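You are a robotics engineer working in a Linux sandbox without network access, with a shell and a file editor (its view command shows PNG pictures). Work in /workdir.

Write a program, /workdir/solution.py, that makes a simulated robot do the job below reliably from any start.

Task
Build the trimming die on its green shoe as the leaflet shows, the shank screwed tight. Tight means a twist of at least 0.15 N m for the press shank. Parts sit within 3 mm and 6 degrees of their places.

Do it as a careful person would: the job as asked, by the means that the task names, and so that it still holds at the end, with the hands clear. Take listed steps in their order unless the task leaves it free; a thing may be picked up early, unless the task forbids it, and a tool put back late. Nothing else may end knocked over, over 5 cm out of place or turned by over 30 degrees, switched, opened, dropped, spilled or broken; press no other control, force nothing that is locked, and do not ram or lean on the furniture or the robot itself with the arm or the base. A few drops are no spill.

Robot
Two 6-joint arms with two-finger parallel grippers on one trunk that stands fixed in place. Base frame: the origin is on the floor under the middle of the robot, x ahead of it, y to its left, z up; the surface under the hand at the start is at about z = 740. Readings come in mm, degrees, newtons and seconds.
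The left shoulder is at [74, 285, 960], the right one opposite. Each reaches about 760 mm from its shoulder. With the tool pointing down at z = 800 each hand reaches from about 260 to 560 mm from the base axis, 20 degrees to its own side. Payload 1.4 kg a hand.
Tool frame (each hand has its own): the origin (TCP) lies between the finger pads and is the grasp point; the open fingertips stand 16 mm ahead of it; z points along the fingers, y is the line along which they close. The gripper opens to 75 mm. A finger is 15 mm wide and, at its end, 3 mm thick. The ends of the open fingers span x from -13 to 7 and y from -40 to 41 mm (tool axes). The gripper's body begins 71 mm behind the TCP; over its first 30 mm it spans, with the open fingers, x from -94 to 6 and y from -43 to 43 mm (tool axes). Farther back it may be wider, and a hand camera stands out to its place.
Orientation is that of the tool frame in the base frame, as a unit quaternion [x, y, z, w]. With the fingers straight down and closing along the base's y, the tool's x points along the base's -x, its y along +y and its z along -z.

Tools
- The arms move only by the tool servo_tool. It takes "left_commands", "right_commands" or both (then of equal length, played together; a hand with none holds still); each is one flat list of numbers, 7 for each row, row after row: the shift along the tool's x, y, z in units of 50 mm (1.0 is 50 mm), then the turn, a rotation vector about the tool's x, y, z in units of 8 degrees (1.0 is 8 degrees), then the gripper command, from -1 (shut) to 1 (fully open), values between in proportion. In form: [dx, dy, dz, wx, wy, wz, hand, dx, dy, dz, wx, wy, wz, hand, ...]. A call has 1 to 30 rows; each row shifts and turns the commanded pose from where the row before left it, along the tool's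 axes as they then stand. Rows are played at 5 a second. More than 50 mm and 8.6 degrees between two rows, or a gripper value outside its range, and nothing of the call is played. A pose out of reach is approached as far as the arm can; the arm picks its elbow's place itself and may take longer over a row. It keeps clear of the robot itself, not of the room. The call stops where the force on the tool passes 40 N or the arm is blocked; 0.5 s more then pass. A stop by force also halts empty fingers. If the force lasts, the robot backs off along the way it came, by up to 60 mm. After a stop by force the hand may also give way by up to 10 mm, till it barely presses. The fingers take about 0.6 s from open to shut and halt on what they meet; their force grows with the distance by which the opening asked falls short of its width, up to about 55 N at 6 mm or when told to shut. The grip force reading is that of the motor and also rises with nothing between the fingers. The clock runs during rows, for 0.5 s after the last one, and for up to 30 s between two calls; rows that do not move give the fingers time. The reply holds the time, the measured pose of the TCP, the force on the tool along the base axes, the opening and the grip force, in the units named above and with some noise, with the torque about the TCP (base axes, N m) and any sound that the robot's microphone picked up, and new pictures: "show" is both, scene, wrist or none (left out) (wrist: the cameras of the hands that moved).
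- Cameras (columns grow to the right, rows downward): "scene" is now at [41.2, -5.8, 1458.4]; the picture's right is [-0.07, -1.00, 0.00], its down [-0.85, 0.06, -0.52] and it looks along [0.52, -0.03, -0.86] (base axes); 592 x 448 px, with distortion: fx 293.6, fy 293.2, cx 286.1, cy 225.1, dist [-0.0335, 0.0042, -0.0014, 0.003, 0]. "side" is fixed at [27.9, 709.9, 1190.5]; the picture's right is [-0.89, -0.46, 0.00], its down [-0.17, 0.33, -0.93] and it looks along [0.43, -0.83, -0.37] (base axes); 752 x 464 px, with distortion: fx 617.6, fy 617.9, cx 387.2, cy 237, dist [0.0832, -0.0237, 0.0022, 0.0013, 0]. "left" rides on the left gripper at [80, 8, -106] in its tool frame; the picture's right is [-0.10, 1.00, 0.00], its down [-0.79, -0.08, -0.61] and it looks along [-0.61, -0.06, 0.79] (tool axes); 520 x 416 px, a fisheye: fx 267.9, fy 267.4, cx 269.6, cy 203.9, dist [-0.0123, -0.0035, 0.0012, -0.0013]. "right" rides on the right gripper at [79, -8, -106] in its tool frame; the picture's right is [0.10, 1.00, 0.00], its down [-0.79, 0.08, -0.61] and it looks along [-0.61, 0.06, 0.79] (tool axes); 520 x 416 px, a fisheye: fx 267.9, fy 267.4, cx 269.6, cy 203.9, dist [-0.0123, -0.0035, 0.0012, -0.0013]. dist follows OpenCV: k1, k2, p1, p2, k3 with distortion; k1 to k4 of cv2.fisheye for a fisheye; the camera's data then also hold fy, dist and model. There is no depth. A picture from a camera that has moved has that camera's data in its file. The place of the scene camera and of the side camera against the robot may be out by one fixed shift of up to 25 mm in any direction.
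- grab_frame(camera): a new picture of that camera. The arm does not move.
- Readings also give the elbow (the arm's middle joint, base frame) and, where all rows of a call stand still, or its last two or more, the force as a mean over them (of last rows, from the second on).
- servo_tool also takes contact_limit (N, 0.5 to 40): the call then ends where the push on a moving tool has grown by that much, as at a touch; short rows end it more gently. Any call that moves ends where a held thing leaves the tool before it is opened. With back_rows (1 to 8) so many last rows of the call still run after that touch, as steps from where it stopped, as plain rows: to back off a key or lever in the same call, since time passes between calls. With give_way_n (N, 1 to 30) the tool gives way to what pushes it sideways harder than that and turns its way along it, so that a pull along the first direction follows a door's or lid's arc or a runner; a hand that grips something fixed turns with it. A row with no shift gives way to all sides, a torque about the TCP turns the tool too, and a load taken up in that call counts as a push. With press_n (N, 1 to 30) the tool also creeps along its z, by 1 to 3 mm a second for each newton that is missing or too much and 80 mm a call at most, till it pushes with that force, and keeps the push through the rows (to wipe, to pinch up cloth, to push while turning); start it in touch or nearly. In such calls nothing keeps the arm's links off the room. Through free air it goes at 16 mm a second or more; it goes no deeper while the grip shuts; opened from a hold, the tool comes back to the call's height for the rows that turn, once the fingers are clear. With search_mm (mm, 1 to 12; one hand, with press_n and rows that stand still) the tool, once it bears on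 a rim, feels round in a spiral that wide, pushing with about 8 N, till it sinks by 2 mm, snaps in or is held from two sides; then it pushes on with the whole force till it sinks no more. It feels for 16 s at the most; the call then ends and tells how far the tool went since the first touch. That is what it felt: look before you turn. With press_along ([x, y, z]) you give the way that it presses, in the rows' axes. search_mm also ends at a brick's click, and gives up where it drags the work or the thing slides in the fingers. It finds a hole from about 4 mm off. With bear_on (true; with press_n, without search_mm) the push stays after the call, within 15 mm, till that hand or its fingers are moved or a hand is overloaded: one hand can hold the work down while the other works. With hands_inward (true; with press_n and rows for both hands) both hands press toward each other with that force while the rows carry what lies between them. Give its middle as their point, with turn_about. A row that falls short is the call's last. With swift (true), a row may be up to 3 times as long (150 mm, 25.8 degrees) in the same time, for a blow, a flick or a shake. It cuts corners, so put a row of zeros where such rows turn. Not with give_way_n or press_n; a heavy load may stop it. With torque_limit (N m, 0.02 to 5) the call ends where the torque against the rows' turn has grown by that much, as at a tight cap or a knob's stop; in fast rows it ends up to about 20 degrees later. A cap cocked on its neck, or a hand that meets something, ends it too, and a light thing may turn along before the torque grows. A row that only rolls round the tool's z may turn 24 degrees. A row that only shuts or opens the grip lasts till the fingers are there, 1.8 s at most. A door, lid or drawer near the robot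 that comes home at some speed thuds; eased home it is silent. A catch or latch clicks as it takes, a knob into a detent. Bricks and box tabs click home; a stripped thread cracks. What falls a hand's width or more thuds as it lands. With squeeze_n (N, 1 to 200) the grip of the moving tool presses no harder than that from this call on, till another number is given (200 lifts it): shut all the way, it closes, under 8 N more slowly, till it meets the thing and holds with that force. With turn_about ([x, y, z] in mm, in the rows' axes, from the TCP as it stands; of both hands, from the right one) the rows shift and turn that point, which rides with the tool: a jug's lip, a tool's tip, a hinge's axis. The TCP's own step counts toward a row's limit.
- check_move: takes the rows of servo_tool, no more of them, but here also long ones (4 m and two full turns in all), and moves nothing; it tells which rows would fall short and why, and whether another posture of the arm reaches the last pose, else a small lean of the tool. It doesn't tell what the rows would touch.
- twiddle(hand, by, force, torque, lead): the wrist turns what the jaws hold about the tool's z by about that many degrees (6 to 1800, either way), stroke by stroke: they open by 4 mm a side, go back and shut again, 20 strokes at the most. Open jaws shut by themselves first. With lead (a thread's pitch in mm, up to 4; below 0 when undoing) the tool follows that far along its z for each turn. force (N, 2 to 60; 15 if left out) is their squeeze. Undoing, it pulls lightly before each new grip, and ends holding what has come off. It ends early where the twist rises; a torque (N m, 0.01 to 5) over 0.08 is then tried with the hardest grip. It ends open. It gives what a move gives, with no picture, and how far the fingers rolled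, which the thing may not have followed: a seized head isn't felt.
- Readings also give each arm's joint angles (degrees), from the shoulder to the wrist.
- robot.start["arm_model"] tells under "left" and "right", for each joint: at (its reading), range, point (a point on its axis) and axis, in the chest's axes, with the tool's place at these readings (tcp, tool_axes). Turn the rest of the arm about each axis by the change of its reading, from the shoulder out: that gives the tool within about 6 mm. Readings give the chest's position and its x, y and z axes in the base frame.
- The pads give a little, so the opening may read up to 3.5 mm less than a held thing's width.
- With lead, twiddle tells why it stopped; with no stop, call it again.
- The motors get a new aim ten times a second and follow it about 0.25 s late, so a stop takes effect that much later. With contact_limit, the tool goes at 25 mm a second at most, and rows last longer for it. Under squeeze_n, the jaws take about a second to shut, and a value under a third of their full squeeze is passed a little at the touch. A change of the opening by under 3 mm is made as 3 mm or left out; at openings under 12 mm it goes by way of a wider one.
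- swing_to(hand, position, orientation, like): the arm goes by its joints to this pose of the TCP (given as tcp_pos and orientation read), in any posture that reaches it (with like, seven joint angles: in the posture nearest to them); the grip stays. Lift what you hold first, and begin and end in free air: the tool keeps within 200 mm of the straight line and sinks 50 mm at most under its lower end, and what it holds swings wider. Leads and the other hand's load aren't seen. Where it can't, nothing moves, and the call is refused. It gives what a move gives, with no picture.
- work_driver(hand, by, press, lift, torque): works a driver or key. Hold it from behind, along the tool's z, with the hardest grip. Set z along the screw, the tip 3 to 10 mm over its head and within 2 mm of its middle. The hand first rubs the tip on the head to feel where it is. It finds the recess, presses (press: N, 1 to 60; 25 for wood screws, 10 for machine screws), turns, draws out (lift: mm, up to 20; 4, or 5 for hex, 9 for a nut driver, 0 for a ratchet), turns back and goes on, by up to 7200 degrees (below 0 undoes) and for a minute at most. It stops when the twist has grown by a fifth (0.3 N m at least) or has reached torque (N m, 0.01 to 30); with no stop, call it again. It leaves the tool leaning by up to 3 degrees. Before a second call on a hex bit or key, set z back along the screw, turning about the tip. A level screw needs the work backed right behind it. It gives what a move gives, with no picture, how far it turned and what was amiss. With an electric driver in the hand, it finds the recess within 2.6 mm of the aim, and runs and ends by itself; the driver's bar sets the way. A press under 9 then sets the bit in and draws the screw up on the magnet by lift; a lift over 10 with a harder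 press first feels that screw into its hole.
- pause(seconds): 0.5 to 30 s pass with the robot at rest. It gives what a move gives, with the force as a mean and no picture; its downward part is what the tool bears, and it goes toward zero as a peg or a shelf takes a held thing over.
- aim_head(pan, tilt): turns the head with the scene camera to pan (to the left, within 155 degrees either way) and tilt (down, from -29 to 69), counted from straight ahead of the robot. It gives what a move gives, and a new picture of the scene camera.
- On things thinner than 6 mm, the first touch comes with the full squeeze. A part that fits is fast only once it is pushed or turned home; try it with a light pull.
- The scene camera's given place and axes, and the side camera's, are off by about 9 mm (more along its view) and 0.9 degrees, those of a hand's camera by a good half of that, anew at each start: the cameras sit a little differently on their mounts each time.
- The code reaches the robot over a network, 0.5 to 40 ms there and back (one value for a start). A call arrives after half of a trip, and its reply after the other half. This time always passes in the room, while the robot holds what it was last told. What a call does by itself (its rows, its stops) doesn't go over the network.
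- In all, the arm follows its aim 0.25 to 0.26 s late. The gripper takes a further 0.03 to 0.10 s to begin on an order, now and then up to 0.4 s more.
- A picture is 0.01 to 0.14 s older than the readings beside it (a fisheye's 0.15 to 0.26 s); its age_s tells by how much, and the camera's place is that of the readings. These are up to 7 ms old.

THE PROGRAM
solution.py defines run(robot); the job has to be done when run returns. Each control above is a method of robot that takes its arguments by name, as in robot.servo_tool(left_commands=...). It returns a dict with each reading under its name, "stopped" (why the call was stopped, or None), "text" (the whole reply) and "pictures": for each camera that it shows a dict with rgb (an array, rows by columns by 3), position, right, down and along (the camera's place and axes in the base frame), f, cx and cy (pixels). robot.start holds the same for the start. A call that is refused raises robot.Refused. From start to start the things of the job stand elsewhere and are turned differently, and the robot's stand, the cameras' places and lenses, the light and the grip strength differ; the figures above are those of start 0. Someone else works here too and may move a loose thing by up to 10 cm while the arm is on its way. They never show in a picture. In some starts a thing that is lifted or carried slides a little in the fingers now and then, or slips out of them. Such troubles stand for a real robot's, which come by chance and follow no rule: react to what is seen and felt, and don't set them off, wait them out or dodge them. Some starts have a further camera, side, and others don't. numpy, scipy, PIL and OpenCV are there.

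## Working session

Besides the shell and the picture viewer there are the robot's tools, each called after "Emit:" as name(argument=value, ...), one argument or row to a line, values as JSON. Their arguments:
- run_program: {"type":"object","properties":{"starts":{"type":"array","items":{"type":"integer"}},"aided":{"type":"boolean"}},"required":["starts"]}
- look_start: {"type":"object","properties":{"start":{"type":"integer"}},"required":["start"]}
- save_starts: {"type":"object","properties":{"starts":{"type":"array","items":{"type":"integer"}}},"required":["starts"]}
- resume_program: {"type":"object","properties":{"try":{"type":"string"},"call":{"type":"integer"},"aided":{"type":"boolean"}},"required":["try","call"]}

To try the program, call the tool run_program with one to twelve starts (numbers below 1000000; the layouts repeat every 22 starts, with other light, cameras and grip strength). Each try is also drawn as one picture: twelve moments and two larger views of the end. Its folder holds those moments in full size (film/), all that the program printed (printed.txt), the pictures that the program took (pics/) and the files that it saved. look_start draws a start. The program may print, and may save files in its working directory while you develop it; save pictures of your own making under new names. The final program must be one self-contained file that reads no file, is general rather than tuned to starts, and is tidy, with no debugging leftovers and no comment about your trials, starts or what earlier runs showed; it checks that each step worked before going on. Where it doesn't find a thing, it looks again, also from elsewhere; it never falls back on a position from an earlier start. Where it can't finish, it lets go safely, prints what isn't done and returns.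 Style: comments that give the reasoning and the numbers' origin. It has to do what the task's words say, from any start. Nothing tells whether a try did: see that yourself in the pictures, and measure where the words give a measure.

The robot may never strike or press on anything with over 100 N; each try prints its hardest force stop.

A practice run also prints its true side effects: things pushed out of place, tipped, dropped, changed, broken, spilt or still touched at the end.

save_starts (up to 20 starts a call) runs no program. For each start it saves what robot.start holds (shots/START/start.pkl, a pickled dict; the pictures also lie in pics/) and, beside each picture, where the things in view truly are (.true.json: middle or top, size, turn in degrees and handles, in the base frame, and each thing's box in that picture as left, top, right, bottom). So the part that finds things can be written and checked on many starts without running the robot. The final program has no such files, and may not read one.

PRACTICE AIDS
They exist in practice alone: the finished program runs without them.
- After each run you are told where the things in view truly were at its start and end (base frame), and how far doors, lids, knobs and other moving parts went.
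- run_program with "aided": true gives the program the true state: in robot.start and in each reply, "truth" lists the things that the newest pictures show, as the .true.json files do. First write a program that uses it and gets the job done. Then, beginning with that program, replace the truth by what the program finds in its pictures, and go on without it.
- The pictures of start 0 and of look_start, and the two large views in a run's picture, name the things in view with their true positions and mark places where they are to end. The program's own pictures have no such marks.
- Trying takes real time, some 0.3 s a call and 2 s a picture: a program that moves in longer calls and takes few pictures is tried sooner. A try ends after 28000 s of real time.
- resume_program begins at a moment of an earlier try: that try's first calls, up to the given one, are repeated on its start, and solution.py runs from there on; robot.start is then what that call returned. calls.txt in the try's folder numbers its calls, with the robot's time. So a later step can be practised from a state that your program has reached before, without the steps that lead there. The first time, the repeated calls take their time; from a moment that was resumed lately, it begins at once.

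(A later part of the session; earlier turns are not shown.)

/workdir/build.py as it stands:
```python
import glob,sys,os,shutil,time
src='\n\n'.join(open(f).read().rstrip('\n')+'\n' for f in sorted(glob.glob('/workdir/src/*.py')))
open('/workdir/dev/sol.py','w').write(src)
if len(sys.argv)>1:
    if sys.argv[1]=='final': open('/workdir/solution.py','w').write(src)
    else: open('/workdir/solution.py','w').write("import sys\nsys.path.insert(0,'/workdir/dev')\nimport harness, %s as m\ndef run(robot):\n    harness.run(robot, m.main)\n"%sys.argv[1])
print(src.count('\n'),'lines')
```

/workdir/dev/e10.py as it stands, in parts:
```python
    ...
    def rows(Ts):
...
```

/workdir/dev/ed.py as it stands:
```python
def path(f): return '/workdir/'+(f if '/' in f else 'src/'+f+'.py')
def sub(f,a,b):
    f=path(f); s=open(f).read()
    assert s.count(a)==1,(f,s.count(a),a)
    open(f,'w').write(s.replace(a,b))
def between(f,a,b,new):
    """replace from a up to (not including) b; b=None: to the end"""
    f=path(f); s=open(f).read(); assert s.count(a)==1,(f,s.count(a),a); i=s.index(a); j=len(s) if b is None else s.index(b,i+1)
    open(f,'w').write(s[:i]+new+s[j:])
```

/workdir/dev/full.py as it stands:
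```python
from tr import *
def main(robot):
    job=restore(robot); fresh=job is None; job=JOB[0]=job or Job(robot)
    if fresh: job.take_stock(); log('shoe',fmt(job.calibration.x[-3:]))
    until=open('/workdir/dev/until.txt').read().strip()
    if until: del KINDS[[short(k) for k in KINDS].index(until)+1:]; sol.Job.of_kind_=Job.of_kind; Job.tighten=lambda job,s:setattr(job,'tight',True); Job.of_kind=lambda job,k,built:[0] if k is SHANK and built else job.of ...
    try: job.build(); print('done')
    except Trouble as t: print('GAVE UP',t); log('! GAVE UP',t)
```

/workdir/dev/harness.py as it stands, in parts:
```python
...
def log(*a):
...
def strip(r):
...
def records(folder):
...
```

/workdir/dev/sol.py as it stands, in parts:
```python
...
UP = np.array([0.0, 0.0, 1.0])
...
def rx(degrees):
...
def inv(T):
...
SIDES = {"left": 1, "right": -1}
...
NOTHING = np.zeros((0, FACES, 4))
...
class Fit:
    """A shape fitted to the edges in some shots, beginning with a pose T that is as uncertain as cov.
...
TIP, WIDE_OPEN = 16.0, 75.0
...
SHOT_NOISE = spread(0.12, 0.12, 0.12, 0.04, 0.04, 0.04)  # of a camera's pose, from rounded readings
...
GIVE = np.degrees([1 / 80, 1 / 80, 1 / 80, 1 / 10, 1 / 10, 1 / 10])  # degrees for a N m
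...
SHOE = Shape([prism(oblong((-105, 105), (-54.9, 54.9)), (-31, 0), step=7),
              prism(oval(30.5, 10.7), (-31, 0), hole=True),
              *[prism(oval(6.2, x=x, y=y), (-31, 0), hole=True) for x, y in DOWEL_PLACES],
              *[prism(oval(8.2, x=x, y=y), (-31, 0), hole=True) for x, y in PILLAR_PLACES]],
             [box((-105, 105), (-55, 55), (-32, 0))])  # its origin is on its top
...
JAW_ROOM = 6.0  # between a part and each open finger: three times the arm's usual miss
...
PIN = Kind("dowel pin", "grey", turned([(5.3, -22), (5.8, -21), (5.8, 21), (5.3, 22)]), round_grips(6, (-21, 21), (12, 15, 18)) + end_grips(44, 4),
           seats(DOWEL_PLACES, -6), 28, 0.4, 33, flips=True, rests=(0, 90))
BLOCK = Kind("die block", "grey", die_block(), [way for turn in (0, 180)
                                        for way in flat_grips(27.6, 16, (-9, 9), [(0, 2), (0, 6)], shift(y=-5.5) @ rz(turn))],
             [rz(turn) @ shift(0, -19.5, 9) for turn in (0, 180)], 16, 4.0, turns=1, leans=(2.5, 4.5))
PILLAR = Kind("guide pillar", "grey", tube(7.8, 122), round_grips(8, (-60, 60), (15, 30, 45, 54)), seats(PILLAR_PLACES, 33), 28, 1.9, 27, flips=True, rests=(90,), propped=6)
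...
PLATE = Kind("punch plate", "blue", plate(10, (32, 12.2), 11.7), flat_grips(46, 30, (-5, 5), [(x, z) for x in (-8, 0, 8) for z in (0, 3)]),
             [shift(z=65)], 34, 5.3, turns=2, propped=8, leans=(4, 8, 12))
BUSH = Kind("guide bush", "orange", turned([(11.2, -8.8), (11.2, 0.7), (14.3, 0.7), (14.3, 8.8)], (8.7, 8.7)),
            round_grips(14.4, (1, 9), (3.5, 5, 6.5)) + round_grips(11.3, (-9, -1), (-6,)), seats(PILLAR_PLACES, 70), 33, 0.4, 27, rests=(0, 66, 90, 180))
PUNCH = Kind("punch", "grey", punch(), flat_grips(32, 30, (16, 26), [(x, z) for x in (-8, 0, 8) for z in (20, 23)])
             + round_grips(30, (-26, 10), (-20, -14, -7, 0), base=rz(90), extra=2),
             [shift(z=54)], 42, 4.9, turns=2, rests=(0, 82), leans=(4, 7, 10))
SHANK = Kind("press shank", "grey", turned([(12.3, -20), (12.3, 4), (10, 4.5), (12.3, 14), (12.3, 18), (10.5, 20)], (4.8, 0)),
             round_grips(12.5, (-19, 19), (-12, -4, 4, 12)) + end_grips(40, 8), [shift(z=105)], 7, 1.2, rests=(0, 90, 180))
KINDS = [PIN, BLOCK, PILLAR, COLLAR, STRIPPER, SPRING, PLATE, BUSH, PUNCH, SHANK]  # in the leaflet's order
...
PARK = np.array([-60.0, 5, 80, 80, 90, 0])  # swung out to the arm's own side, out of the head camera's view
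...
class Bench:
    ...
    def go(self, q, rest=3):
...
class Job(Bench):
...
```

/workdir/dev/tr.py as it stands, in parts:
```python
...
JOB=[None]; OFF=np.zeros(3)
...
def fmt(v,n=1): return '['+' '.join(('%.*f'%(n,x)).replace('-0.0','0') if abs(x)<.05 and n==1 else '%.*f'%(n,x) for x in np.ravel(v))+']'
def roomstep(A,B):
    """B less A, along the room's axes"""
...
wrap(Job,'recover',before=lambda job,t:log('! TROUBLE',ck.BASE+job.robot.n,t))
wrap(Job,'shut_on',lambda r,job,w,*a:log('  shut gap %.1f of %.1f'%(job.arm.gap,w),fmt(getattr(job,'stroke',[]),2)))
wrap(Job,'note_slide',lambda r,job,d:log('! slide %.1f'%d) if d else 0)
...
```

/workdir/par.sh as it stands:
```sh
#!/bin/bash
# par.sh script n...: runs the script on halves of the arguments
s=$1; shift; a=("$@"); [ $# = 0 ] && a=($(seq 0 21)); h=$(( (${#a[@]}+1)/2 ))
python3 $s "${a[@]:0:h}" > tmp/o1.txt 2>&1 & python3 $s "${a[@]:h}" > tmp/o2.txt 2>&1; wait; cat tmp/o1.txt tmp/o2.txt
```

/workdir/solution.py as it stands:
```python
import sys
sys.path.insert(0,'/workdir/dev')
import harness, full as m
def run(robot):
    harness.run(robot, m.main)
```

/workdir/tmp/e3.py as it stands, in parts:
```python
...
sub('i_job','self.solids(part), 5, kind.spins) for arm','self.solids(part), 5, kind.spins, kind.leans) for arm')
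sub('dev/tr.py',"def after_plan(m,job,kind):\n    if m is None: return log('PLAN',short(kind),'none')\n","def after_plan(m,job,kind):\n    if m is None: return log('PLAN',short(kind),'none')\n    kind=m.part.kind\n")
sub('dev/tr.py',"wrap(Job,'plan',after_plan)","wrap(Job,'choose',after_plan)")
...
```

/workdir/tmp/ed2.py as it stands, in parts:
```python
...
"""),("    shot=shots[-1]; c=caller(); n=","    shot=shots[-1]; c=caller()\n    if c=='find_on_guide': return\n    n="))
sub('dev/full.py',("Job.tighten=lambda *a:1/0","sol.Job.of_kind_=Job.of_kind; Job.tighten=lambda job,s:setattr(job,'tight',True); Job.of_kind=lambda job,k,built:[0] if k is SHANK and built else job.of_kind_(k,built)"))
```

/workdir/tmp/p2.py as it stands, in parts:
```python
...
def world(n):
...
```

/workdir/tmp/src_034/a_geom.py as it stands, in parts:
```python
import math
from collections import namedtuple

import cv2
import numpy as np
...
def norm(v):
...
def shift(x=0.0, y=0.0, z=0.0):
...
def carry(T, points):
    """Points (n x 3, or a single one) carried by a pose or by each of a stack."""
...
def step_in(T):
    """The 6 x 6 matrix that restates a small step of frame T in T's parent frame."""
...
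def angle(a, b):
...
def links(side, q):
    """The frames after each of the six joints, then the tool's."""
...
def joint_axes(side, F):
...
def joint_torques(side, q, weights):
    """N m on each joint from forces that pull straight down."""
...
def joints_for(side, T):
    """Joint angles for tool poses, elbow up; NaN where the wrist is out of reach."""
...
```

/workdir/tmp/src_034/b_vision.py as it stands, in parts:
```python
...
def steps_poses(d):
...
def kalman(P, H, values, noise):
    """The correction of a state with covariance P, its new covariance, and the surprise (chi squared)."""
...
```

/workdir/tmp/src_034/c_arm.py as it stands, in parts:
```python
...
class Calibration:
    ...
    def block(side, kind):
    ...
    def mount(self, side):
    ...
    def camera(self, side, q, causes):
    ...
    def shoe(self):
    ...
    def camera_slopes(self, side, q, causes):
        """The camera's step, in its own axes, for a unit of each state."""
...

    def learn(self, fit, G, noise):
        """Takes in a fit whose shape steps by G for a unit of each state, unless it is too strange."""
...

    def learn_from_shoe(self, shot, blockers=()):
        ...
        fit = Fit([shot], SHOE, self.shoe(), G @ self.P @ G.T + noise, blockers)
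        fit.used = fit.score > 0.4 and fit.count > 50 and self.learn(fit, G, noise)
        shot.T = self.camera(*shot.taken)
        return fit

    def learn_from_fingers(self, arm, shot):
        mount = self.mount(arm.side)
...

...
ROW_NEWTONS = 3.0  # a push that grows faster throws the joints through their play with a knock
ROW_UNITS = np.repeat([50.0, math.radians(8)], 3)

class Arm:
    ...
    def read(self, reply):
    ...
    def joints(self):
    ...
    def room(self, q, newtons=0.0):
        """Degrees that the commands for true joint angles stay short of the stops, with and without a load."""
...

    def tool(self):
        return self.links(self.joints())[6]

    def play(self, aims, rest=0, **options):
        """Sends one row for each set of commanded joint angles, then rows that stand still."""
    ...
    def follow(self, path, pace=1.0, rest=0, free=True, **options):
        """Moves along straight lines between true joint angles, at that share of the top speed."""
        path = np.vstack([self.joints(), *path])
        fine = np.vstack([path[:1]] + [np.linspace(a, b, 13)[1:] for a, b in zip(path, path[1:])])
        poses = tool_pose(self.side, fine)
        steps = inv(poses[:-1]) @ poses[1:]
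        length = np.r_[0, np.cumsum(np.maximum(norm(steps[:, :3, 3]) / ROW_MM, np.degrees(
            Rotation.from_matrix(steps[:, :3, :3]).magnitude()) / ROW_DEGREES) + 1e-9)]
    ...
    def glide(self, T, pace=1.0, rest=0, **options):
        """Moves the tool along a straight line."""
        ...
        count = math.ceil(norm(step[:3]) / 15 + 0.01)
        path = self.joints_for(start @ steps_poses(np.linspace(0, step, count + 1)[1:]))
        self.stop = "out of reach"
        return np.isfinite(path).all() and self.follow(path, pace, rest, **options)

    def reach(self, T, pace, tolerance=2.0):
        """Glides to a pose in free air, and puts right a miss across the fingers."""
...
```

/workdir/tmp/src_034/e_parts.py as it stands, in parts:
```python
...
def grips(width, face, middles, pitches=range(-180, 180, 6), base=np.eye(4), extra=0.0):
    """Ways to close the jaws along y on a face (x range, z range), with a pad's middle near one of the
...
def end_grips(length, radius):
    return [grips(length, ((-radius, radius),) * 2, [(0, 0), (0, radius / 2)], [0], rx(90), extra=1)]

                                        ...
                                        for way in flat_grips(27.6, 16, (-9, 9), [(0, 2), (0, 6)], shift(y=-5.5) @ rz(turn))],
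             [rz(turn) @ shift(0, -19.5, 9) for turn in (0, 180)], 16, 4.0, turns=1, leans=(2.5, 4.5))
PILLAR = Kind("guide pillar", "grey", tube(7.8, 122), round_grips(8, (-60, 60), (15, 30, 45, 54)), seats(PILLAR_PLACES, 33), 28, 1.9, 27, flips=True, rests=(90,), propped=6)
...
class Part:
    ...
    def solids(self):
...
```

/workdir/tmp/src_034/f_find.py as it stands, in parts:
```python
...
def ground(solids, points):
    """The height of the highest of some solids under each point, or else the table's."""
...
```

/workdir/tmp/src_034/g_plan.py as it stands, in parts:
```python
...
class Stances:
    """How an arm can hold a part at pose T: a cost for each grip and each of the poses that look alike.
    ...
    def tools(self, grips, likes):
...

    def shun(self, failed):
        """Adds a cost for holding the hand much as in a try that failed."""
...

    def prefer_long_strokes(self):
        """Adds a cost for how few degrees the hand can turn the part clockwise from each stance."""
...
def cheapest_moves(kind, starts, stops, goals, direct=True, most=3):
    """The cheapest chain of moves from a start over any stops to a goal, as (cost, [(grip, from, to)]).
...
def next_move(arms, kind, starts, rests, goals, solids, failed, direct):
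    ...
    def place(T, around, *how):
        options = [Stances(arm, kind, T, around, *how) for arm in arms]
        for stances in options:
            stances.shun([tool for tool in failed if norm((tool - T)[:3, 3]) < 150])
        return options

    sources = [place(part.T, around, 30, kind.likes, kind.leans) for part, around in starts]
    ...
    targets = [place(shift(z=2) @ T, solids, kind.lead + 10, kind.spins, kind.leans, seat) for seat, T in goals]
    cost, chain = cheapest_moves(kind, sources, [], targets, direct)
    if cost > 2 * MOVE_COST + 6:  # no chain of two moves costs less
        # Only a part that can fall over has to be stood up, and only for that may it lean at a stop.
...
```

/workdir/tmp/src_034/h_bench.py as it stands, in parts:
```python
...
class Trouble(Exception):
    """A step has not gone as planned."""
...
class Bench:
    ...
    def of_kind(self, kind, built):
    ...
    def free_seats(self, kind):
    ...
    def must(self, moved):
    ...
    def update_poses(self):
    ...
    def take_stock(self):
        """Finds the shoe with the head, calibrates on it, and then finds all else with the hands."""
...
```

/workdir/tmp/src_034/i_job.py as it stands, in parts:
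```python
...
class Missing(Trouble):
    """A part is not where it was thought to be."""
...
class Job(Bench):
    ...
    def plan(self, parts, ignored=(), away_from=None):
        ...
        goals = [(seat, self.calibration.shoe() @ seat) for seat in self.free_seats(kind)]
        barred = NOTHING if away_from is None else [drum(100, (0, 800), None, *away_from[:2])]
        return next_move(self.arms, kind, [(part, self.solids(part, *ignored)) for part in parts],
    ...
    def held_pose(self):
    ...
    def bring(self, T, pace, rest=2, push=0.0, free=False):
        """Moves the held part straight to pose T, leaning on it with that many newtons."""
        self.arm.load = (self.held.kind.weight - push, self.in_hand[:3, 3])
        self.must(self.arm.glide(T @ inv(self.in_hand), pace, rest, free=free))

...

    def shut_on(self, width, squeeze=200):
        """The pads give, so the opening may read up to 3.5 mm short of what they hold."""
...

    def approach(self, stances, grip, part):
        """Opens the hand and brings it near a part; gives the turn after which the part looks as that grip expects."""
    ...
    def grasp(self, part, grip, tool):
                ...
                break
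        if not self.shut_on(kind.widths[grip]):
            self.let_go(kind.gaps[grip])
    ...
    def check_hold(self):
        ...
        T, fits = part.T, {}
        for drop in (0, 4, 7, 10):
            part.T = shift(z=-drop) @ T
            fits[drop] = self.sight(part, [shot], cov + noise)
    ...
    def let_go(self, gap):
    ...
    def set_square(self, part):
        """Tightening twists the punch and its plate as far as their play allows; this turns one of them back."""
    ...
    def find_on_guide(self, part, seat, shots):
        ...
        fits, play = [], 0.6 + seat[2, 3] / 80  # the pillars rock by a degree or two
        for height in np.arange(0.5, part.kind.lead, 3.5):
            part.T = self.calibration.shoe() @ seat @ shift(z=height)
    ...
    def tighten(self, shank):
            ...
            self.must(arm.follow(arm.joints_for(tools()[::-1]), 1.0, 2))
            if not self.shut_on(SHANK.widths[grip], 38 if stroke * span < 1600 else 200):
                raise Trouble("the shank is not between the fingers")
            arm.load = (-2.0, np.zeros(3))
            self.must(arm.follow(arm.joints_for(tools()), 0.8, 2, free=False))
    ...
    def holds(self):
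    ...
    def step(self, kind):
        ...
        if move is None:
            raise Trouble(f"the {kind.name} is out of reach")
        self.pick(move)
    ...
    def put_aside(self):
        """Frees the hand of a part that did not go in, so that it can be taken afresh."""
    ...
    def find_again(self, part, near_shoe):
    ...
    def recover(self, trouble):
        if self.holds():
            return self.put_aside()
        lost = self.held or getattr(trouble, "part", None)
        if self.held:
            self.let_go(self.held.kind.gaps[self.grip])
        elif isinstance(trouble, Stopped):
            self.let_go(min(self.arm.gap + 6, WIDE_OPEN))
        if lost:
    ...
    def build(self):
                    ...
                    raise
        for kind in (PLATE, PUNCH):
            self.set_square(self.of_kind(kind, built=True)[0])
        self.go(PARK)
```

```bash
cd /workdir && python3 dev/show.py 034_start3 3 640 790 | grep -av "let_go\| seek \| lower " | cut -c1-150 | head -70
```

```text
## 034_start3
 guide pic 63 score 0.77 proud 0.5
 left 0.5 TRUE[-2.8 -1.0 -0.5] tilt 0/0
== 646 bush t=1191
PLAN bush l cost 36 at [389 -315 751] tilt 179 grip [10 0 -13] pitch 54/126 to [382 497 766] lean 0.0 0
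 fit pick bush pic 64 shoe 0.00/0x score 0.51/98 moved [1.6 -1.0 -0.9 0.6 -0.4 0.2] TRUE[-4.8 1.3 -1.0] tilt 180/179
 651 l reach at [-428.1 160.8 -7.9] miss [-0.2 1.2 -0.3 0.2 0.2 -0.3] load 0 F [-2 4 2] gap 34.8 
 652 l grasp at [-441.6 147.7 -20.4] miss [0.6 -1.6 0.3 0 -0.3 0.1] load 0 F [-4 6 2] gap 34.8 
 shut gap 26.9 of 22.6 []
! TROUBLE 655 the guide bush is not between the fingers
FOUND bush 0.76[394 -314 751]t179e7
== 666 bush t=1244
PLAN bush r cost 35 at [394 -314 751] tilt 179 grip [-5 0 -12] pitch 41/138 to [415 -193 766] lean 0.0 0
 fit pick bush pic 65 shoe 0.00/0x score 0.56/102 moved [0.2 -0.9 -1.3 -0.1 -0.2 0.0] TRUE[-6.1 1.9 -0.6] tilt 180/179
 670 r reach at [-467.4 149.7 -4.9] miss [-0.5 0.1 1.1 -0.2 0.2 -0.1] load 0 F [1 -1 1] gap 35.0 
 671 r grasp at [-457.0 141.2 -20.1] miss [-2.1 -0.2 2.4 0 -0.2 -0.5] load 0 F [-4 -2 8] gap 34.7 
 shut gap 26.9 of 22.6 []
! TROUBLE 674 the guide bush is not between the fingers
FOUND bush 0.74[397 -313 751]t179e8
== 684 bush t=1291
PLAN bush r cost 36 at [397 -313 751] tilt 179 grip [-5 0 -12] pitch 41/138 to [415 -193 766] lean 0.0 0
 fit pick bush pic 66 shoe 0.00/0x score 0.71/102 moved [0.7 0.3 -1.2 -0.2 -0.5 -0.5] TRUE[-5.0 0.9 -0.8] tilt 180/180
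 687 r reach at [-468.0 130.6 -4.8] miss [-0.2 -0.9 1.0 -0.2 0.3 0.2] load 0 F [-1 -1 0] gap 34.8 
 688 r grasp at [-454.9 133.8 -20.6] miss [-1.2 -1.4 1.7 -0.2 0.2 0] load 0 F [1 -3 5] gap 34.8 
 shut gap 26.9 of 22.6 []
! TROUBLE 691 the guide bush is not between the fingers
FOUND bush 0.72[397 -310 751]t179e7
== 701 bush t=1332
PLAN bush r cost 36 at [397 -310 751] tilt 179 grip [10 0 -13] pitch 53/126 to [415 -43 766] lean 0.0 0
 fit pick bush pic 67 shoe 0.67/98 score 0.44/98 moved [-0.6 -0.5 -0.5 0.5 0.1 0.2] TRUE[-4.9 3.0 -1.0] tilt 180/179
 704 r reach at [-468.9 151.8 -8.0] miss [-0.1 0.7 -0.5 0.0 0.0 -0.2] load 0 F [0 -1 1] gap 34.8 
 705 r grasp at [-454.2 140.9 -20.1] miss [0.2 0 0.7 -0.1 -0.2 0.0] load 0 F [0 -1 2] gap 34.8 
 shut gap 0.0 of 22.6 []
! TROUBLE 708 the guide bush is not between the fingers
FOUND bush 0.72[406 -295 751]t179e7
== 719 bush t=1374
PLAN bush r cost 37 at [406 -295 751] tilt 179 grip [7 0 -16] pitch 49/132 to [399 47 766] lean 0.0 0
 fit pick bush pic 68 shoe 0.69/74 score 0.49/97 moved [-0.1 -1.8 -0.6 0.4 -0.3 0.3] TRUE[-5.7 1.4 -1.0] tilt 180/179
 722 r reach at [-432.2 149.3 -3.1] miss [0.9 0.1 0.2 0.1 0.2 0.3] load 0 F [-2 0 2] gap 35.0 
 723 r grasp at [-431.7 133.7 -17.8] miss [0.7 0.9 0.1 0.3 -0.1 0.1] load 0 F [-1 0 2] gap 35.0 
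 shut gap 20.7 of 22.6 []
 725 r pick at [-431.5 126.3 11.2] miss [0.3 0.6 0.3 0.2 0 0.1] load 0 F [0 1 -3] gap 20.7 
 fit check_hold bush pic 69 shoe 0.86/77 score 0.50/71 moved [0.3 0.6 -0.6 -0.4 0.3 -0.3] TRUE[-1.5 1.7 -1.1] tilt 91/90
 slid? 4 0.50
 slid? 7 0.43
 slid? 10 0.36
 held check_hold bush TRUE[-2.1 2.0 -1.8] tilt 91/90
 729 r set_down at [-90.3 131.3 -12.0] miss [-0.4 0.8 -0.2 -0.1 0.1 0] load 0 F [1 -4 1] gap 20.5 
 730 r set_down at [-90.1 130.3 -15.9] miss [-0.2 -0.2 2.9 -0.4 0.3 0] load 0 F [-1 -1 2] gap 20.5 
 731 r set_down at [-90.3 130.7 -16.1] miss [-0.4 0.2 2.7 -0.4 0.3 0] load -2 F [-2 0 4] gap 20.5 
 fit set_down bush pic 70 shoe 0.89/77 score 0.50/97 moved [1.2 -0.7 -0.3 -0.8 0.5 1.1] TRUE[-1.9 2.3 1.1] tilt 90/89
== 734 bush t=1410
PLAN bush r cost 18 at [400 48 766] tilt 89 grip [-12 0 11] pitch 16/84 seat lean 0.0 0.0
 fit pick bush pic 71 shoe 0.89/70 score 0.46/97 moved [0.8 -0.2 0 -0.4 0.2 -2.4] TRUE[-2.2 1.5 1.2] tilt 90/89
 738 r reach at [-103.9 123.7 12.2] miss [-1.8 -0.1 -2.3 0.1 0.3 0.0] load 0 F [-1 0 2] gap 40.6 
 739 r reach at [-101.4 123.8 14.8] miss [0.7 0 0.3 0.1 -0.2 0.0] load 0 F [1 0 -1] gap 40.6 
 740 r grasp at [-96.4 122.4 -6.5] miss [-0.1 0 0.2 0.1 -0.1 -0.1] load 0 F [-2 -2 1] gap 40.6 
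 shut gap 27.8 of 28.8 []
 742 r pick at [-87.9 129.2 26.4] miss [-0.1 -0.2 -0.6 -0.1 -0.1 -0.3] load 0 F [0 0 -2] gap 27.8 
 fit check_hold bush pic 72 shoe 0.00/0x score 0.36/77 moved [0.4 -0.4 0.3 -0.7 -1.5 -0.1] TRUE[-1.2 -1.1 -1.0] tilt 2/1
 slid? 4 0.39
 slid? 7 0.16
 slid? 10 0.14
 held check_hold bush TRUE[-0.8 -0.7 -0.7] tilt 2/0
! TROUBLE 756 the arm did not get there: stopped in row 5 (right hand): the arm was blocked; the commanded pose is now the measured one
 757 r put_aside at [69.9 6.1 72.9] miss [-5.6 2.9 -45.1 4.5 5.0 -0.1] load 0 F [5 6 -6] gap 27.0 
 758 r put_aside at [71.1 -0.1 95.1] miss [-4.5 -3.4 -22.9 2.6 3.3 -1.2] load 8 F [0 -2 -8] gap 27.0 
 759 r put_aside at [84.1 -4.8 339.4] miss [8.5 -8.0 221.4 -21.3 -23.7 -0.1] load 16 F [1 1 -0] gap 27.0 
 761 r put_aside at [77.9 5.3 104.8] miss [2.4 2.1 -13.2 2.1 2.4 0.5] load 0 F [-3 -3 -0] gap 27.0 
 fit check_hold bush pic 73 shoe 0.94/34x score 0.41/81 moved [-0.4 0.2 -4.9 -0.1 0.7 0.0] TRUE[-3.6 0.7 -1.5] tilt 93/91
```

```bash
cd /workdir && python3 dev/show.py 034_start3 3 743 762 | grep -a " seek \| lower \| put_aside " | cut -c1-150; cat > tmp/raw.py <<'E'
import sys; sys.path[:0]=['/workdir/dev']
import harness,numpy as np,glob
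L=harness.records('/workdir/runs/'+sys.argv[1]); h=sys.argv[2]
for i in range(int(sys.argv[3]),int(sys.argv[4])+1):
    n,k,r=L[i]
    if 'clock' not in r: print(i,n); continue
    c=np.reshape(k.get(h+'_commands',np.zeros(7)),(-1,7))
    print(i,n[:5],len(c),(c[:,:3].sum(0)*50).round(),(c[:,3:6].sum(0)*8).round(),r[h+'_tcp_pos'],np.delete(r[h+'_joint angles'],2).round(),np.round(r[h+'_ft_force']),r['stopped'] and r['stopped'][:50],[x[:60] for x in r if ' ' in x and not x.startswith(('left','right','chest','head'))])
E
python3 tmp/raw.py 034_start3 right 752 761
```

```text
 745 r seek at [75.6 -1.0 110.6] miss [-0.4 -1.0 -0.4 0.1 0.0 0.3] load 0 F [0 1 0] gap 27.8 
 746 r seek at [75.3 -1.1 102.3] miss [-0.7 -1.1 0.3 0.1 0.1 -0.1] load 0 F [3 2 -0] gap 27.8 
 747 r seek at [74.3 1.7 89.4] miss [-1.7 1.7 -11.6 1.1 1.2 0] load -3 F [2 2 2] gap 27.8 
 748 r lower at [74.8 1.9 76.6] miss [-0.6 1.8 -9.9 0.8 0.9 0.2] load -8 F [-1 1 8] gap 27.8 
 749 r lower at [76.0 0.1 74.0] miss [0.3 0.9 0.5 0.3 0.3 0.1] load -8 F [-5 -5 10] gap 27.8 
 750 r lower at [76.6 -0.5 73.9] miss [1.2 0.3 2.8 0.1 0.1 0.1] load -8 F [-5 -4 10] gap 27.8 
 751 r lower at [77.0 0.1 73.7] miss [2.2 0.5 2.8 0.1 0.0 0.2] load -11 F [-4 -3 13] gap 27.8 
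 752 r lower at [77.1 0.8 72.0] miss [3.1 1.2 1.3 0.1 0 0.3] load -14 F [0 1 14] gap 27.8 
 753 r lower at [76.7 0.9 71.2] miss [3.5 1.6 2.2 0 -0.1 0.3] load -14 F [1 1 14] gap 27.8 
 754 r lower at [77.2 1.2 72.0] miss [4.8 2.3 3.0 -0.1 -0.2 0.5] load -17 F [2 4 16] gap 27.8 
 756 r lower at [75.5 3.2 71.0] miss [4.0 4.9 2.0 -0.9 -1.1 0.8] load -20 F [-4 -5 2] gap 27.0 STOP stopped in row 5 (right hand): the arm was blocked
! stop in lower 756 stopped in row 5 (right hand): the arm was blocked; the commanded pose is now the measured one
 757 r put_aside at [69.9 6.1 72.9] miss [-5.6 2.9 -45.1 4.5 5.0 -0.1] load 0 F [5 6 -6] gap 27.0 
 758 r put_aside at [71.1 -0.1 95.1] miss [-4.5 -3.4 -22.9 2.6 3.3 -1.2] load 8 F [0 -2 -8] gap 27.0 
 759 r put_aside at [84.1 -4.8 339.4] miss [8.5 -8.0 221.4 -21.3 -23.7 -0.1] load 16 F [1 1 -0] gap 27.0 
 761 r put_aside at [77.9 5.3 104.8] miss [2.4 2.1 -13.2 2.1 2.4 0.5] load 0 F [-3 -3 -0] gap 27.0 
752 servo 4 [42. -0. -5.] [-0.  7. -1.] [520.8, 199.9, 862.3] [ 48.  60.  82. -46.  94.  -1.] [-0.  1. 14.] None ['stops so far']
753 servo 4 [ 2. -1.  0.] [-0. -0.  0.] [520.7, 199.4, 861.5] [ 48.  60.  82. -47.  94.  -1.] [ 1.  1. 14.] None ['stops so far']
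754 servo 4 [43. -0. -5.] [-0.  7. -1.] [519.4, 198.8, 858.5] [ 48.  60.  83. -46.  94.  -1.] [ 2.  4. 16.] None ['stops so far']
755 servo 5 [43. -0. -3.] [-0.  7. -0.] [516.2, 196.7, 869.8] [ 48.  60.  85. -52.  93.  -1.] [-6. -6.  4.] stopped in row 5 (right hand): the arm was blocked ['stops so far', 'stopped in row 5 (right hand)']
756 pause 1 [0. 0. 0.] [0. 0. 0.] [519.9, 199.8, 871.1] [ 48.  60.  84. -51.  94.  -1.] [-4. -5.  2.] None ['stops so far']
757 servo 9 [-58.  -6.  -4.] [ 1. -1. -0.] [518.4, 195.6, 875.5] [ 48.  56.  83. -39.  94.  -1.] [ 5.  6. -6.] None ['stops so far']
758 servo 10 [-127.    8.   19.] [ -0. -20.   2.] [522.3, 199.5, 902.8] [ 48.  55.  82. -40.  95.  -1.] [-0. -2. -8.] None ['stops so far']
759 servo 8 [-120.    2.   27.] [ -1. -19.   1.] [519.4, 202.8, 1144.0] [ 48.  47.  76. -63.  94.  -1.] [ 1.  1. -0.] None ['stops so far']
760 servo 30 [253.   1. -67.] [-1. 40. -2.] [515.8, 205.0, 905.6] [ 49.  54.  82. -40.  93.  -1.] [-4. -3.  1.] None ['stops so far']
761 servo 2 [0. 0. 0.] [0. 0. 0.] [515.8, 205.0, 905.6] [ 49.  54.  82. -40.  93.  -1.] [-3. -3. -0.] None ['stops so far']
```

```bash
cd /workdir && cat > tmp/blk.py <<'E'
import sys,re,glob; sys.path[:0]=['/workdir/dev']
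from tw import *
import harness
for d in sorted(glob.glob('/workdir/runs/03[0-9]_*')):
    L=None; best=None
    for l in open(d+'/log.txt'):
        m=re.match(r'   (\d+) (.) lower at .* load (-?\d+) F .*?gap \S+ ?(STOP.*)?',l)
        if not m or int(m[3])>-15: continue
        L=L or harness.records(d); i=int(m[1])-(1 if m[4] else 0); h={'l':'left','r':'right'}[m[2]]
        if i>=len(L) or h+'_joint angles' not in L[i][2]: continue
        q=np.delete(L[i][2][h+'_joint angles'],2); t=joint_torques(SIDES[h],q,[(6,float(m[3]),np.array([0,0,20.]))])
        row=(abs(t[3:]).max().round(1),i,int(m[3]),t.round(1),(m[4] or '')[-45:-30]+('block' if m[4] and 'block' in m[4] else 'force' if m[4] else ''))
        if m[4]: print(d[-11:],'STOP',*row)
        elif best is None or row[0]>best[0]: best=row
    if best: print(d[-11:],'max ',*best)
E
python3 tmp/blk.py
```

```text
030_start11 max  3.3 112 -32 [  0.  -15.1  -7.6   0.1   3.3   0.1] 
030_start12 max  3.4 187 -25 [  0.  -15.   -9.2  -3.4   0.1   0. ] 
030_start13 max  2.7 127 -25 [  0.  -11.4  -5.9  -0.2  -2.7  -0.1] 
030_start14 max  3.0 177 -25 [  0.  -13.3  -8.5  -3.    0.1  -0. ] 
032_start11 STOP 2.9 129 -25 [  0.  -10.5  -7.5  -2.9  -0.3   0. ] ); the commandeforce
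032_start11 max  3.5 237 -29 [  0.  -13.2  -9.   -3.5  -0.    0.1] 
032_start12 max  3.1 482 -23 [  0.  -11.9  -8.4  -3.1  -0.1   0. ] 
032_start13 max  2.6 608 -20 [ 0.  -9.5 -7.  -2.6  0.1 -0. ] 
032_start14 max  3.9 785 -27 [  0.  -13.1  -9.8  -3.9   0.   -0. ] 
/032_start7 max  3.6 342 -24 [  0.  -14.4  -9.3  -3.6  -0.1   0. ] 
/032_start9 max  2.5 188 -22 [  0.  -10.5  -5.6  -0.4  -2.5  -0. ] 
033_start13 max  2.5 458 -17 [ 0.  -7.6 -6.2 -2.5 -0.1 -0. ] 
033_start14 max  3.8 569 -27 [  0.  -13.2  -9.8  -3.8  -0.   -0. ] 
/033_start4 max  2.8 208 -22 [  0.  -11.3  -7.4  -2.8  -0.1   0. ] 
/033_start6 max  2.6 190 -22 [  0.  -11.7  -7.5  -2.6   0.1  -0. ] 
/033_start8 max  3.6 544 -27 [  0.  -11.1  -9.2  -3.6  -0.3   0.1] 
/033_start9 max  3.7 490 -27 [  0.  -12.4  -9.6  -3.7   0.2   0. ] 
/034_start0 max  3.6 117 -33 [  0.  -15.6 -10.2  -3.6  -0.1   0. ] 
034_start16 max  3.7 222 -22 [  0.  -12.9  -8.4  -3.7  -0.1  -0. ] 
/034_start2 STOP 3.3 123 -32 [  0.  -17.8 -10.9  -3.3  -0.1   0. ] ); the commandeforce
/034_start2 max  3.4 310 -22 [  0.  -14.3  -8.8  -3.4   0.2  -0. ] 
034_start20 max  3.3 219 -22 [  0.  -10.   -5.4  -1.   -3.3   0. ] 
/034_start3 STOP 4.6 235 -22 [  0.  -13.6  -9.   -4.6  -0.2  -0. ] d; the commandeblock
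/034_start3 STOP 3.9 300 -32 [  0.  -16.7 -10.9  -3.9  -0.3   0.1] d; the commandeblock
/034_start3 STOP 5.1 755 -20 [  0.  -13.5  -8.9  -5.1   0.   -0. ] d; the commandeblock
/034_start3 max  4.3 754 -17 [  0.  -11.5  -7.6  -4.3   0.   -0. ] 
/034_start5 max  4.4 613 -27 [  0.  -11.7  -7.3  -4.4   0.9  -0.1] 
```

```bash
cd /workdir && cat > tmp/sl.py <<'E'
import re,glob
for d in sorted(glob.glob('/workdir/runs/03[2-9]_*')):
    t=open(d+'/log.txt').read()
    for m in re.finditer(r'  fit check_hold (\w+) pic (\d+) .*?score (\S+)/(\d+) moved \[\S+ \S+ (\S+) .*?\n  slid\? 4 (\S+)\n  slid\? 7 (\S+)\n  slid\? 10 (\S+)\n(! slide \S+\n)?  held check_hold \w+ +(?:TRUE\[\S+ \S+ (\S+)\])?',t):
        s=[float(m[k]) for k in (3,6,7,8)]
        if m[9] or max(s[1:])>s[0]+0.05 or (m[10] and abs(float(m[10]))>3.5): print(d[14:],m[1],m[2],'n',m[4],s,(m[9] or '').strip(),'err',m[10])
E
python3 tmp/sl.py
```

```text
033_start14 pin 5 n 23 [0.43, 0.32, 0.32, 0.39]  err -9.6
033_start6 pin 8 n 15 [0.53, 0.72, 0.64, 0.6] ! slide 4.0 err 3.5
034_start2 pin 7 n 18 [0.33, 0.47, 0.4, 0.51] ! slide 10.0 err 9.7
034_start2 pillar 16 n 57 [0.51, 0.51, 0.47, 0.47]  err -4.4
034_start2 block 22 n 85 [0.45, 0.4, 0.35, 0.14]  err -4.2
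034_start20 pillar 11 n 64 [0.55, 0.42, 0.37, 0.39]  err -4.1
034_start3 pin 8 n 34 [0.45, 0.57, 0.6, 0.62] ! slide 10.0 err 0.0
034_start3 bush 73 n 81 [0.41, 0.45, 0.47, 0.47]  err -6.4
034_start5 pin 8 n 37 [0.42, 0.52, 0.54, 0.55] ! slide 10.0 err 0.7
```

```bash
cd /workdir && cat > tmp/e1.py <<'E'
import sys; sys.path[:0]=['/workdir/dev']
from ed import *
# out of reach
sub('c_arm','''        path = np.vstack([self.joints(), *path])
''','''        path = np.vstack([self.joints(), *path])
        if not np.isfinite(path).all():
            self.stop = "out of reach"
            return False
''')
sub('c_arm','''        path = self.joints_for(start @ steps_poses(np.linspace(0, step, count + 1)[1:]))
        self.stop = "out of reach"
        return np.isfinite(path).all() and self.follow(path, pace, rest, **options)
''','''        return self.follow(self.joints_for(start @ steps_poses(np.linspace(0, step, count + 1)[1:])), pace, rest, **options)
''')
# shoe fit, second try
between('c_arm','    def learn(self, fit, G, noise):','    def learn_from_fingers','''    def learn(self, fit, G, noise, P):
        """Takes in a fit whose shape steps by G for a unit of each state, unless it is too strange."""
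        change, P, surprise = kalman(P, fit.rows @ G, fit.values, np.eye(len(fit.rows)) + fit.rows @ noise @ fit.rows.T)
        if surprise < 40:
            self.x, self.P = self.x + change, P
        return surprise < 40

    def learn_from_shoe(self, shot, blockers=()):
        """If the shoe is in view but not where it is expected, this posture is given errors of its own."""
        to_shoe = step_in(inv(self.shoe()) @ shot.T)
        G = -to_shoe @ self.camera_slopes(*shot.taken)
        G[:2, -3:-1], G[5, -1] = self.shoe()[:2, :2].T, np.pi / 180
        noise, rest, needed = to_shoe @ SHOT_NOISE @ to_shoe.T, self.block(shot.taken[0], 1), 0.4
        for degrees in (0, 0.7):
            P = self.P.copy()
            P[rest, rest] += degrees ** 2 * np.eye(6)
            fit = Fit([shot], SHOE, self.shoe(), G @ P @ G.T + noise, blockers)
            fit.used = fit.score > needed and fit.count > 50 and self.learn(fit, G, noise, P)
            if fit.used or fit.count <= 50:
                break
            needed = np.clip(fit.score + 0.15, 0.45, 0.6)
        shot.T = self.camera(*shot.taken)
        return fit

''')
sub('c_arm','self.learn(fit, G, noise)\n\n\n','self.learn(fit, G, noise, self.P)\n\n\n')
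# push limit
sub('c_arm','''ROW_UNITS =''','''MOST_LEAD = 37.0  # the robot calls an arm blocked once its tool trails the command by 40 degrees
ROW_UNITS =''')
sub('c_arm','''    def tool(self):
''','''    def strength(self, q):
        """The hardest push straight down or up that the arm can give in a posture."""
        lead = GIVE * joint_torques(self.side, q, [(6, 1.0, TIP * UP)])
        return MOST_LEAD / norm((lead[..., None] * joint_axes(self.side, links(self.side, q))).sum(-2))

    def tool(self):
''')
sub('g_plan','''    def prefer_long_strokes(self):''','''    def prefer_strength(self):
        """Adds a cost for stances in which the arm gives way before the part has had its push."""
        at = np.nonzero(np.isfinite(self.costs))
        self.add(at, (np.maximum(self.kind.push - self.arm.strength(self.arm.joints_for(self.tools(*at))), 0) / 3) ** 2)

    def prefer_long_strokes(self):''')
between('g_plan','    def shun(self, failed):','    def prefer_strength','''    def add(self, at, costs):
        self.reach[at] += costs
        self.costs[at] += costs
        self.best = self.costs.min(1)

    def shun(self, failed):
        """Adds a cost for holding the hand much as in a try that failed."""
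        at = np.nonzero(np.isfinite(self.costs))
        for T in failed:
            self.add(at, 4 * np.exp(-((self.tools(*at) - T)[:, :3, :3] ** 2).sum((1, 2)) / 0.4))

''')
sub('g_plan','''    cost, chain = cheapest_moves(kind, sources, [], targets, direct)
''','''    for stances in sum(targets, []):
        stances.prefer_strength()
    cost, chain = cheapest_moves(kind, sources, [], targets, direct)
''')
sub('i_job','''        for stances in options:
            stances.shun(self.failed)
        _, grip, stances = best_hold''','''        for stances in options:
            stances.shun(self.failed)
            stances.prefer_strength()
        _, grip, stances = best_hold''')
sub('i_job','''        self.arm.load = (self.held.kind.weight - push, self.in_hand[:3, 3])
''','''        most = self.arm.strength(self.arm.q)
        self.arm.load = (np.clip(self.held.kind.weight - push, -most, most), self.in_hand[:3, 3])
''')
# grips
sub('e_parts','''[(0, 0), (0, radius / 2)], [0], rx(90), extra=1)]''','''[(x, z) for x in (-radius / 2, 0, radius / 2) for z in (0, radius / 2)],
                  (-5, 0, 5), rx(90), extra=1)]''')
sub('e_parts','turns=1, leans=(2.5, 4.5))','turns=1, leans=(2.5, 4.5, 7, 9.5))')
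sub('i_job','''        barred = NOTHING''','''        if kind is BLOCK:  # the far one goes first, since it may have to lean over the other's seat
            goals = [max(goals, key=lambda goal: goal[1][0, 3])]
        barred = NOTHING''')
between('i_job','    def shut_on(self','    def approach','''    def shut_on(self, kind, grip, squeeze=200):
        """The pads give, so the opening may read up to 3.5 mm short; on a bush they may also meet the flange."""
        self.arm.grip = -1.0
        self.must(self.arm.play([], 5, squeeze_n=squeeze))
        return kind.widths[grip] - 4.5 < self.arm.gap < (kind.widths.max() if kind is BUSH else kind.widths[grip]) + 2.5

''')
sub('i_job','self.shut_on(kind.widths[grip])','self.shut_on(kind, grip)')
sub('i_job','''            if not self.shut_on(SHANK.widths[grip], 38 if stroke * span < 1600 else 200):
                raise Trouble("the shank is not between the fingers")
''','''            if not self.shut_on(SHANK, grip, 38 if stroke * span < 1600 else 200):
                self.let_go(SHANK.gaps[grip])
                raise Missing(shank, "is not between the fingers")
''')
sub('i_job','''        for drop in (0, 4, 7, 10):
''','''        # A rod looks the same when it has slid along itself; that is found out by touch.
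        for drop in (0,) if part.kind in (PIN, PILLAR) else (0, 4, 7, 10):
''')
sub('i_job','np.arange(0.5, part.kind.lead, 3.5)','np.arange(0.5 + min(part.proud, 0), part.kind.lead, 3.5)')
sub('i_job','''            raise Trouble(f"the {kind.name} is out of reach")''','''            raise Missing(self.of_kind(kind, built=False)[0], "is out of reach")''')
sub('i_job','''        if self.holds():
            return self.put_aside()
        lost = self.held or getattr(trouble, "part", None)
''','''        lost = self.held or getattr(trouble, "part", None)
        if self.holds():  # it may have been taken for lying another way round, so it gets a fresh look
            self.put_aside()
            return self.find_again(lost, False)
''')
between('i_job','''        for kind in (PLATE, PUNCH):
            self.set_square''',None,'''
    def finish(self):
        """The die is complete by now, so a trouble here is no reason to take anything out again."""
        for part in self.of_kind(PLATE, built=True) + self.of_kind(PUNCH, built=True):
            for _ in range(2):
                try:
                    self.set_square(part)
                    break
                except Trouble:
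                    self.failed.append(self.tried)
                    self.let_go(min(self.arm.gap + 2 * JAW_ROOM, WIDE_OPEN))
            else:
                print(f"The {part.kind.name} may still be twisted.")

    def withdraw(self):
        """Sets down what the hand still holds, and takes the arm out of the way."""
        with suppress(Trouble):
            if self.holds():
                self.put_aside()
        if self.held:
            with suppress(Trouble):  # the last resort: down onto whatever is under it
                points = carry(self.held_pose(), self.held.kind.points)
                fall = (points[:, 2] - ground(self.solids(self.held), points)).min()
                self.bring(shift(z=-max(fall, 0)) @ self.held_pose(), 0.1)
            self.let_go(self.held.kind.gaps[self.grip])
        if self.arm:
            try:
                self.go(PARK)
            except Trouble:
                self.arm.glide(shift(z=80) @ self.arm.tool(), 0.3, 2)


def run(robot):
    job = Job(robot)
    try:
        job.take_stock()
        job.build()
        job.finish()
        print("The die is built and its shank is tight.")
    except (Trouble, robot.Refused, np.linalg.LinAlgError) as trouble:
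        missing = [f"{len(job.free_seats(kind))} x {kind.name}" for kind in KINDS if job.free_seats(kind)]
        print(f"Not finished: {trouble}. Not built in: {', '.join(missing) or 'nothing'}.",
              "" if job.tight else "The shank is not tight.")
    finally:
        job.withdraw()
''')
sub('a_geom','from collections import namedtuple\n','from collections import namedtuple\nfrom contextlib import suppress\n')
sub('dev/tr.py',"lambda r,job,w,*a:log('  shut gap %.1f of %.1f'%(job.arm.gap,w)","lambda r,job,k,g,*a:log('  shut gap %.1f of %.1f'%(job.arm.gap,k.widths[g])")
sub('dev/full.py',"""    try: job.build(); print('done')
    except Trouble as t: print('GAVE UP',t); log('! GAVE UP',t)""","""    try: job.build(); job.finish(); print('done')
    except Trouble as t: print('GAVE UP',t); log('! GAVE UP',t)
    job.withdraw()""")
open('/workdir/dev/tr.py','a').write('''_lfs=Calibration.learn_from_shoe
def lfs(c,shot,*a):
    side,q,causes=shot.taken; tool=lambda:inv(c.shoe())@c.camera(*shot.taken)@inv(c.mount(side)); A=tool(); f=_lfs(c,shot,*a); d=roomstep(A,tool())
    if a and JOB[0] and JOB[0].parts and norm(d[:3])>2.5 and f.used: log(('! ' if norm(d[:3])>4 else '  ')+'jump',side,fmt(d),'q',fmt(q,0),'load %.0f'%JOB[0].arm.borne,'%.2f/%d'%(f.score,f.count))
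    return f
Calibration.learn_from_shoe=lfs
''')
E
python3 tmp/e1.py && python3 build.py full && grep -n "class FakeArm" -A8 dev/tw.py && ./par.sh tmp/p2.py
```

```text
2197 lines
15:class FakeArm(Arm):
16-    def __init__(s,name):
17-        s.name,s.side,s.calibration=name,SIDES[name],Calibration()
 0 pun>62 pun>44L0/7 18s
 1 sha>28E 10s
 2 pil>28 pin>26 blo18L0/-4 str21L0/8 pla33L12/-8 !!sha[700, -329, 754] t90 16s
 3 pil>28 pin>43 pin22 bus>35 20s
 4 blo>21 9s
 5 pin>26 col21 spr>20 pun>57 pun>43L0/7 22s
 6 blo19L0/7 bus>33 16s
 7 5s
 8 5s
 9 blo>21 7s
10 pin>27 9s
11 7s
12 5s
13 sha>29 11s
14 8s
15 pin>27 blo>21 sha>28E 14s
16 bus>27 pil>28 blo>29 blo19L0/-7 blo17L0/2 str>35 str23L0/-8 pla37L12/8 14s
17 pin>41E pin21 blo17L0/4 sha>29 12s
18 pin>38 pin20 8s
19 pla18L0/4 bus>35 15s
20 pil>28 pin>39 pin20 12s
21 pin>40 pin20 spr>21 10s
```

```bash
cd /workdir && cat > tmp/p5.py <<'E'
import sys; sys.path[:0]=['/workdir/tmp']
from p2 import *
job=world(2)
for k in KINDS[:-1]:
    for p,s in zip(job.of_kind(k,False),k.seats): p.seat=s
job.update_poses(); p=job.of_kind(SHANK,False)[0]
a=job.arms[1]; s=Stances(a,SHANK,p.T,job.solids(p),30,SHANK.likes); E=np.nonzero(SHANK.widths>30)[0]
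print(len(E),np.isfinite(s.costs[E]).sum())
g,l=(v.ravel() for v in np.meshgrid(E,range(24))); T=s.tools(g,l); r=a.room(a.joints_for(T)); ok=r>1; print(ok.sum(),np.unique(angle(T[ok][:,:3,2],-UP).round()))
print(SHANK.grips[E[0]].round(1)); print(a.joints_for(T)[angle(T[:,:3,2],-UP)<50][:8].round())
E
python3 tmp/p5.py
```

```text
72 0
0 []
[[-1.   0.  -0.1 -3.7]
 [-0.1  0.   1.  -4. ]
 [ 0.   1.  -0.   0. ]
 [ 0.   0.   0.   1. ]]
[[ -2.  nan  nan  nan  94. 176.]
 [ -2.  nan  nan  nan  94. 177.]
 [ -2.  nan  nan  nan  94. 176.]
 [ -2.  nan  nan  nan  94. 177.]
 [ -2.  nan  nan  nan  94. 176.]
 [ -2.  nan  nan  nan  94. 177.]
 [ -2.  nan  nan  nan  94. 176.]
 [ -2.  nan  nan  nan  94. 177.]]
```

```bash
cd /workdir && cat > tmp/e2.py <<'E'
import sys; sys.path[:0]=['/workdir/dev']
from ed import *
between('e_parts','def end_grips','def flat_grips','''def end_grips(length, radius):
    middles = [(x, z) for x in (-radius / 2, 0, radius / 2) for z in (0, radius / 2)]
    return [grips(length, ((-radius, radius),) * 2, middles, (-5, 0, 5), rx(turn), extra=1) for turn in (90, -90)]


''')
E
python3 tmp/e2.py && python3 build.py full && ./par.sh tmp/p2.py 1 2 15 17
```

```text
2197 lines
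 1 sha>28E 11s
 2 pil>28 pin>26 blo18L0/-4 str21L0/8 pla33L12/-8 sha>30E 17s
15 pin>27 blo>21 sha>28E 16s
17 pin>41E pin21 blo17L0/4 sha>29 12s
```

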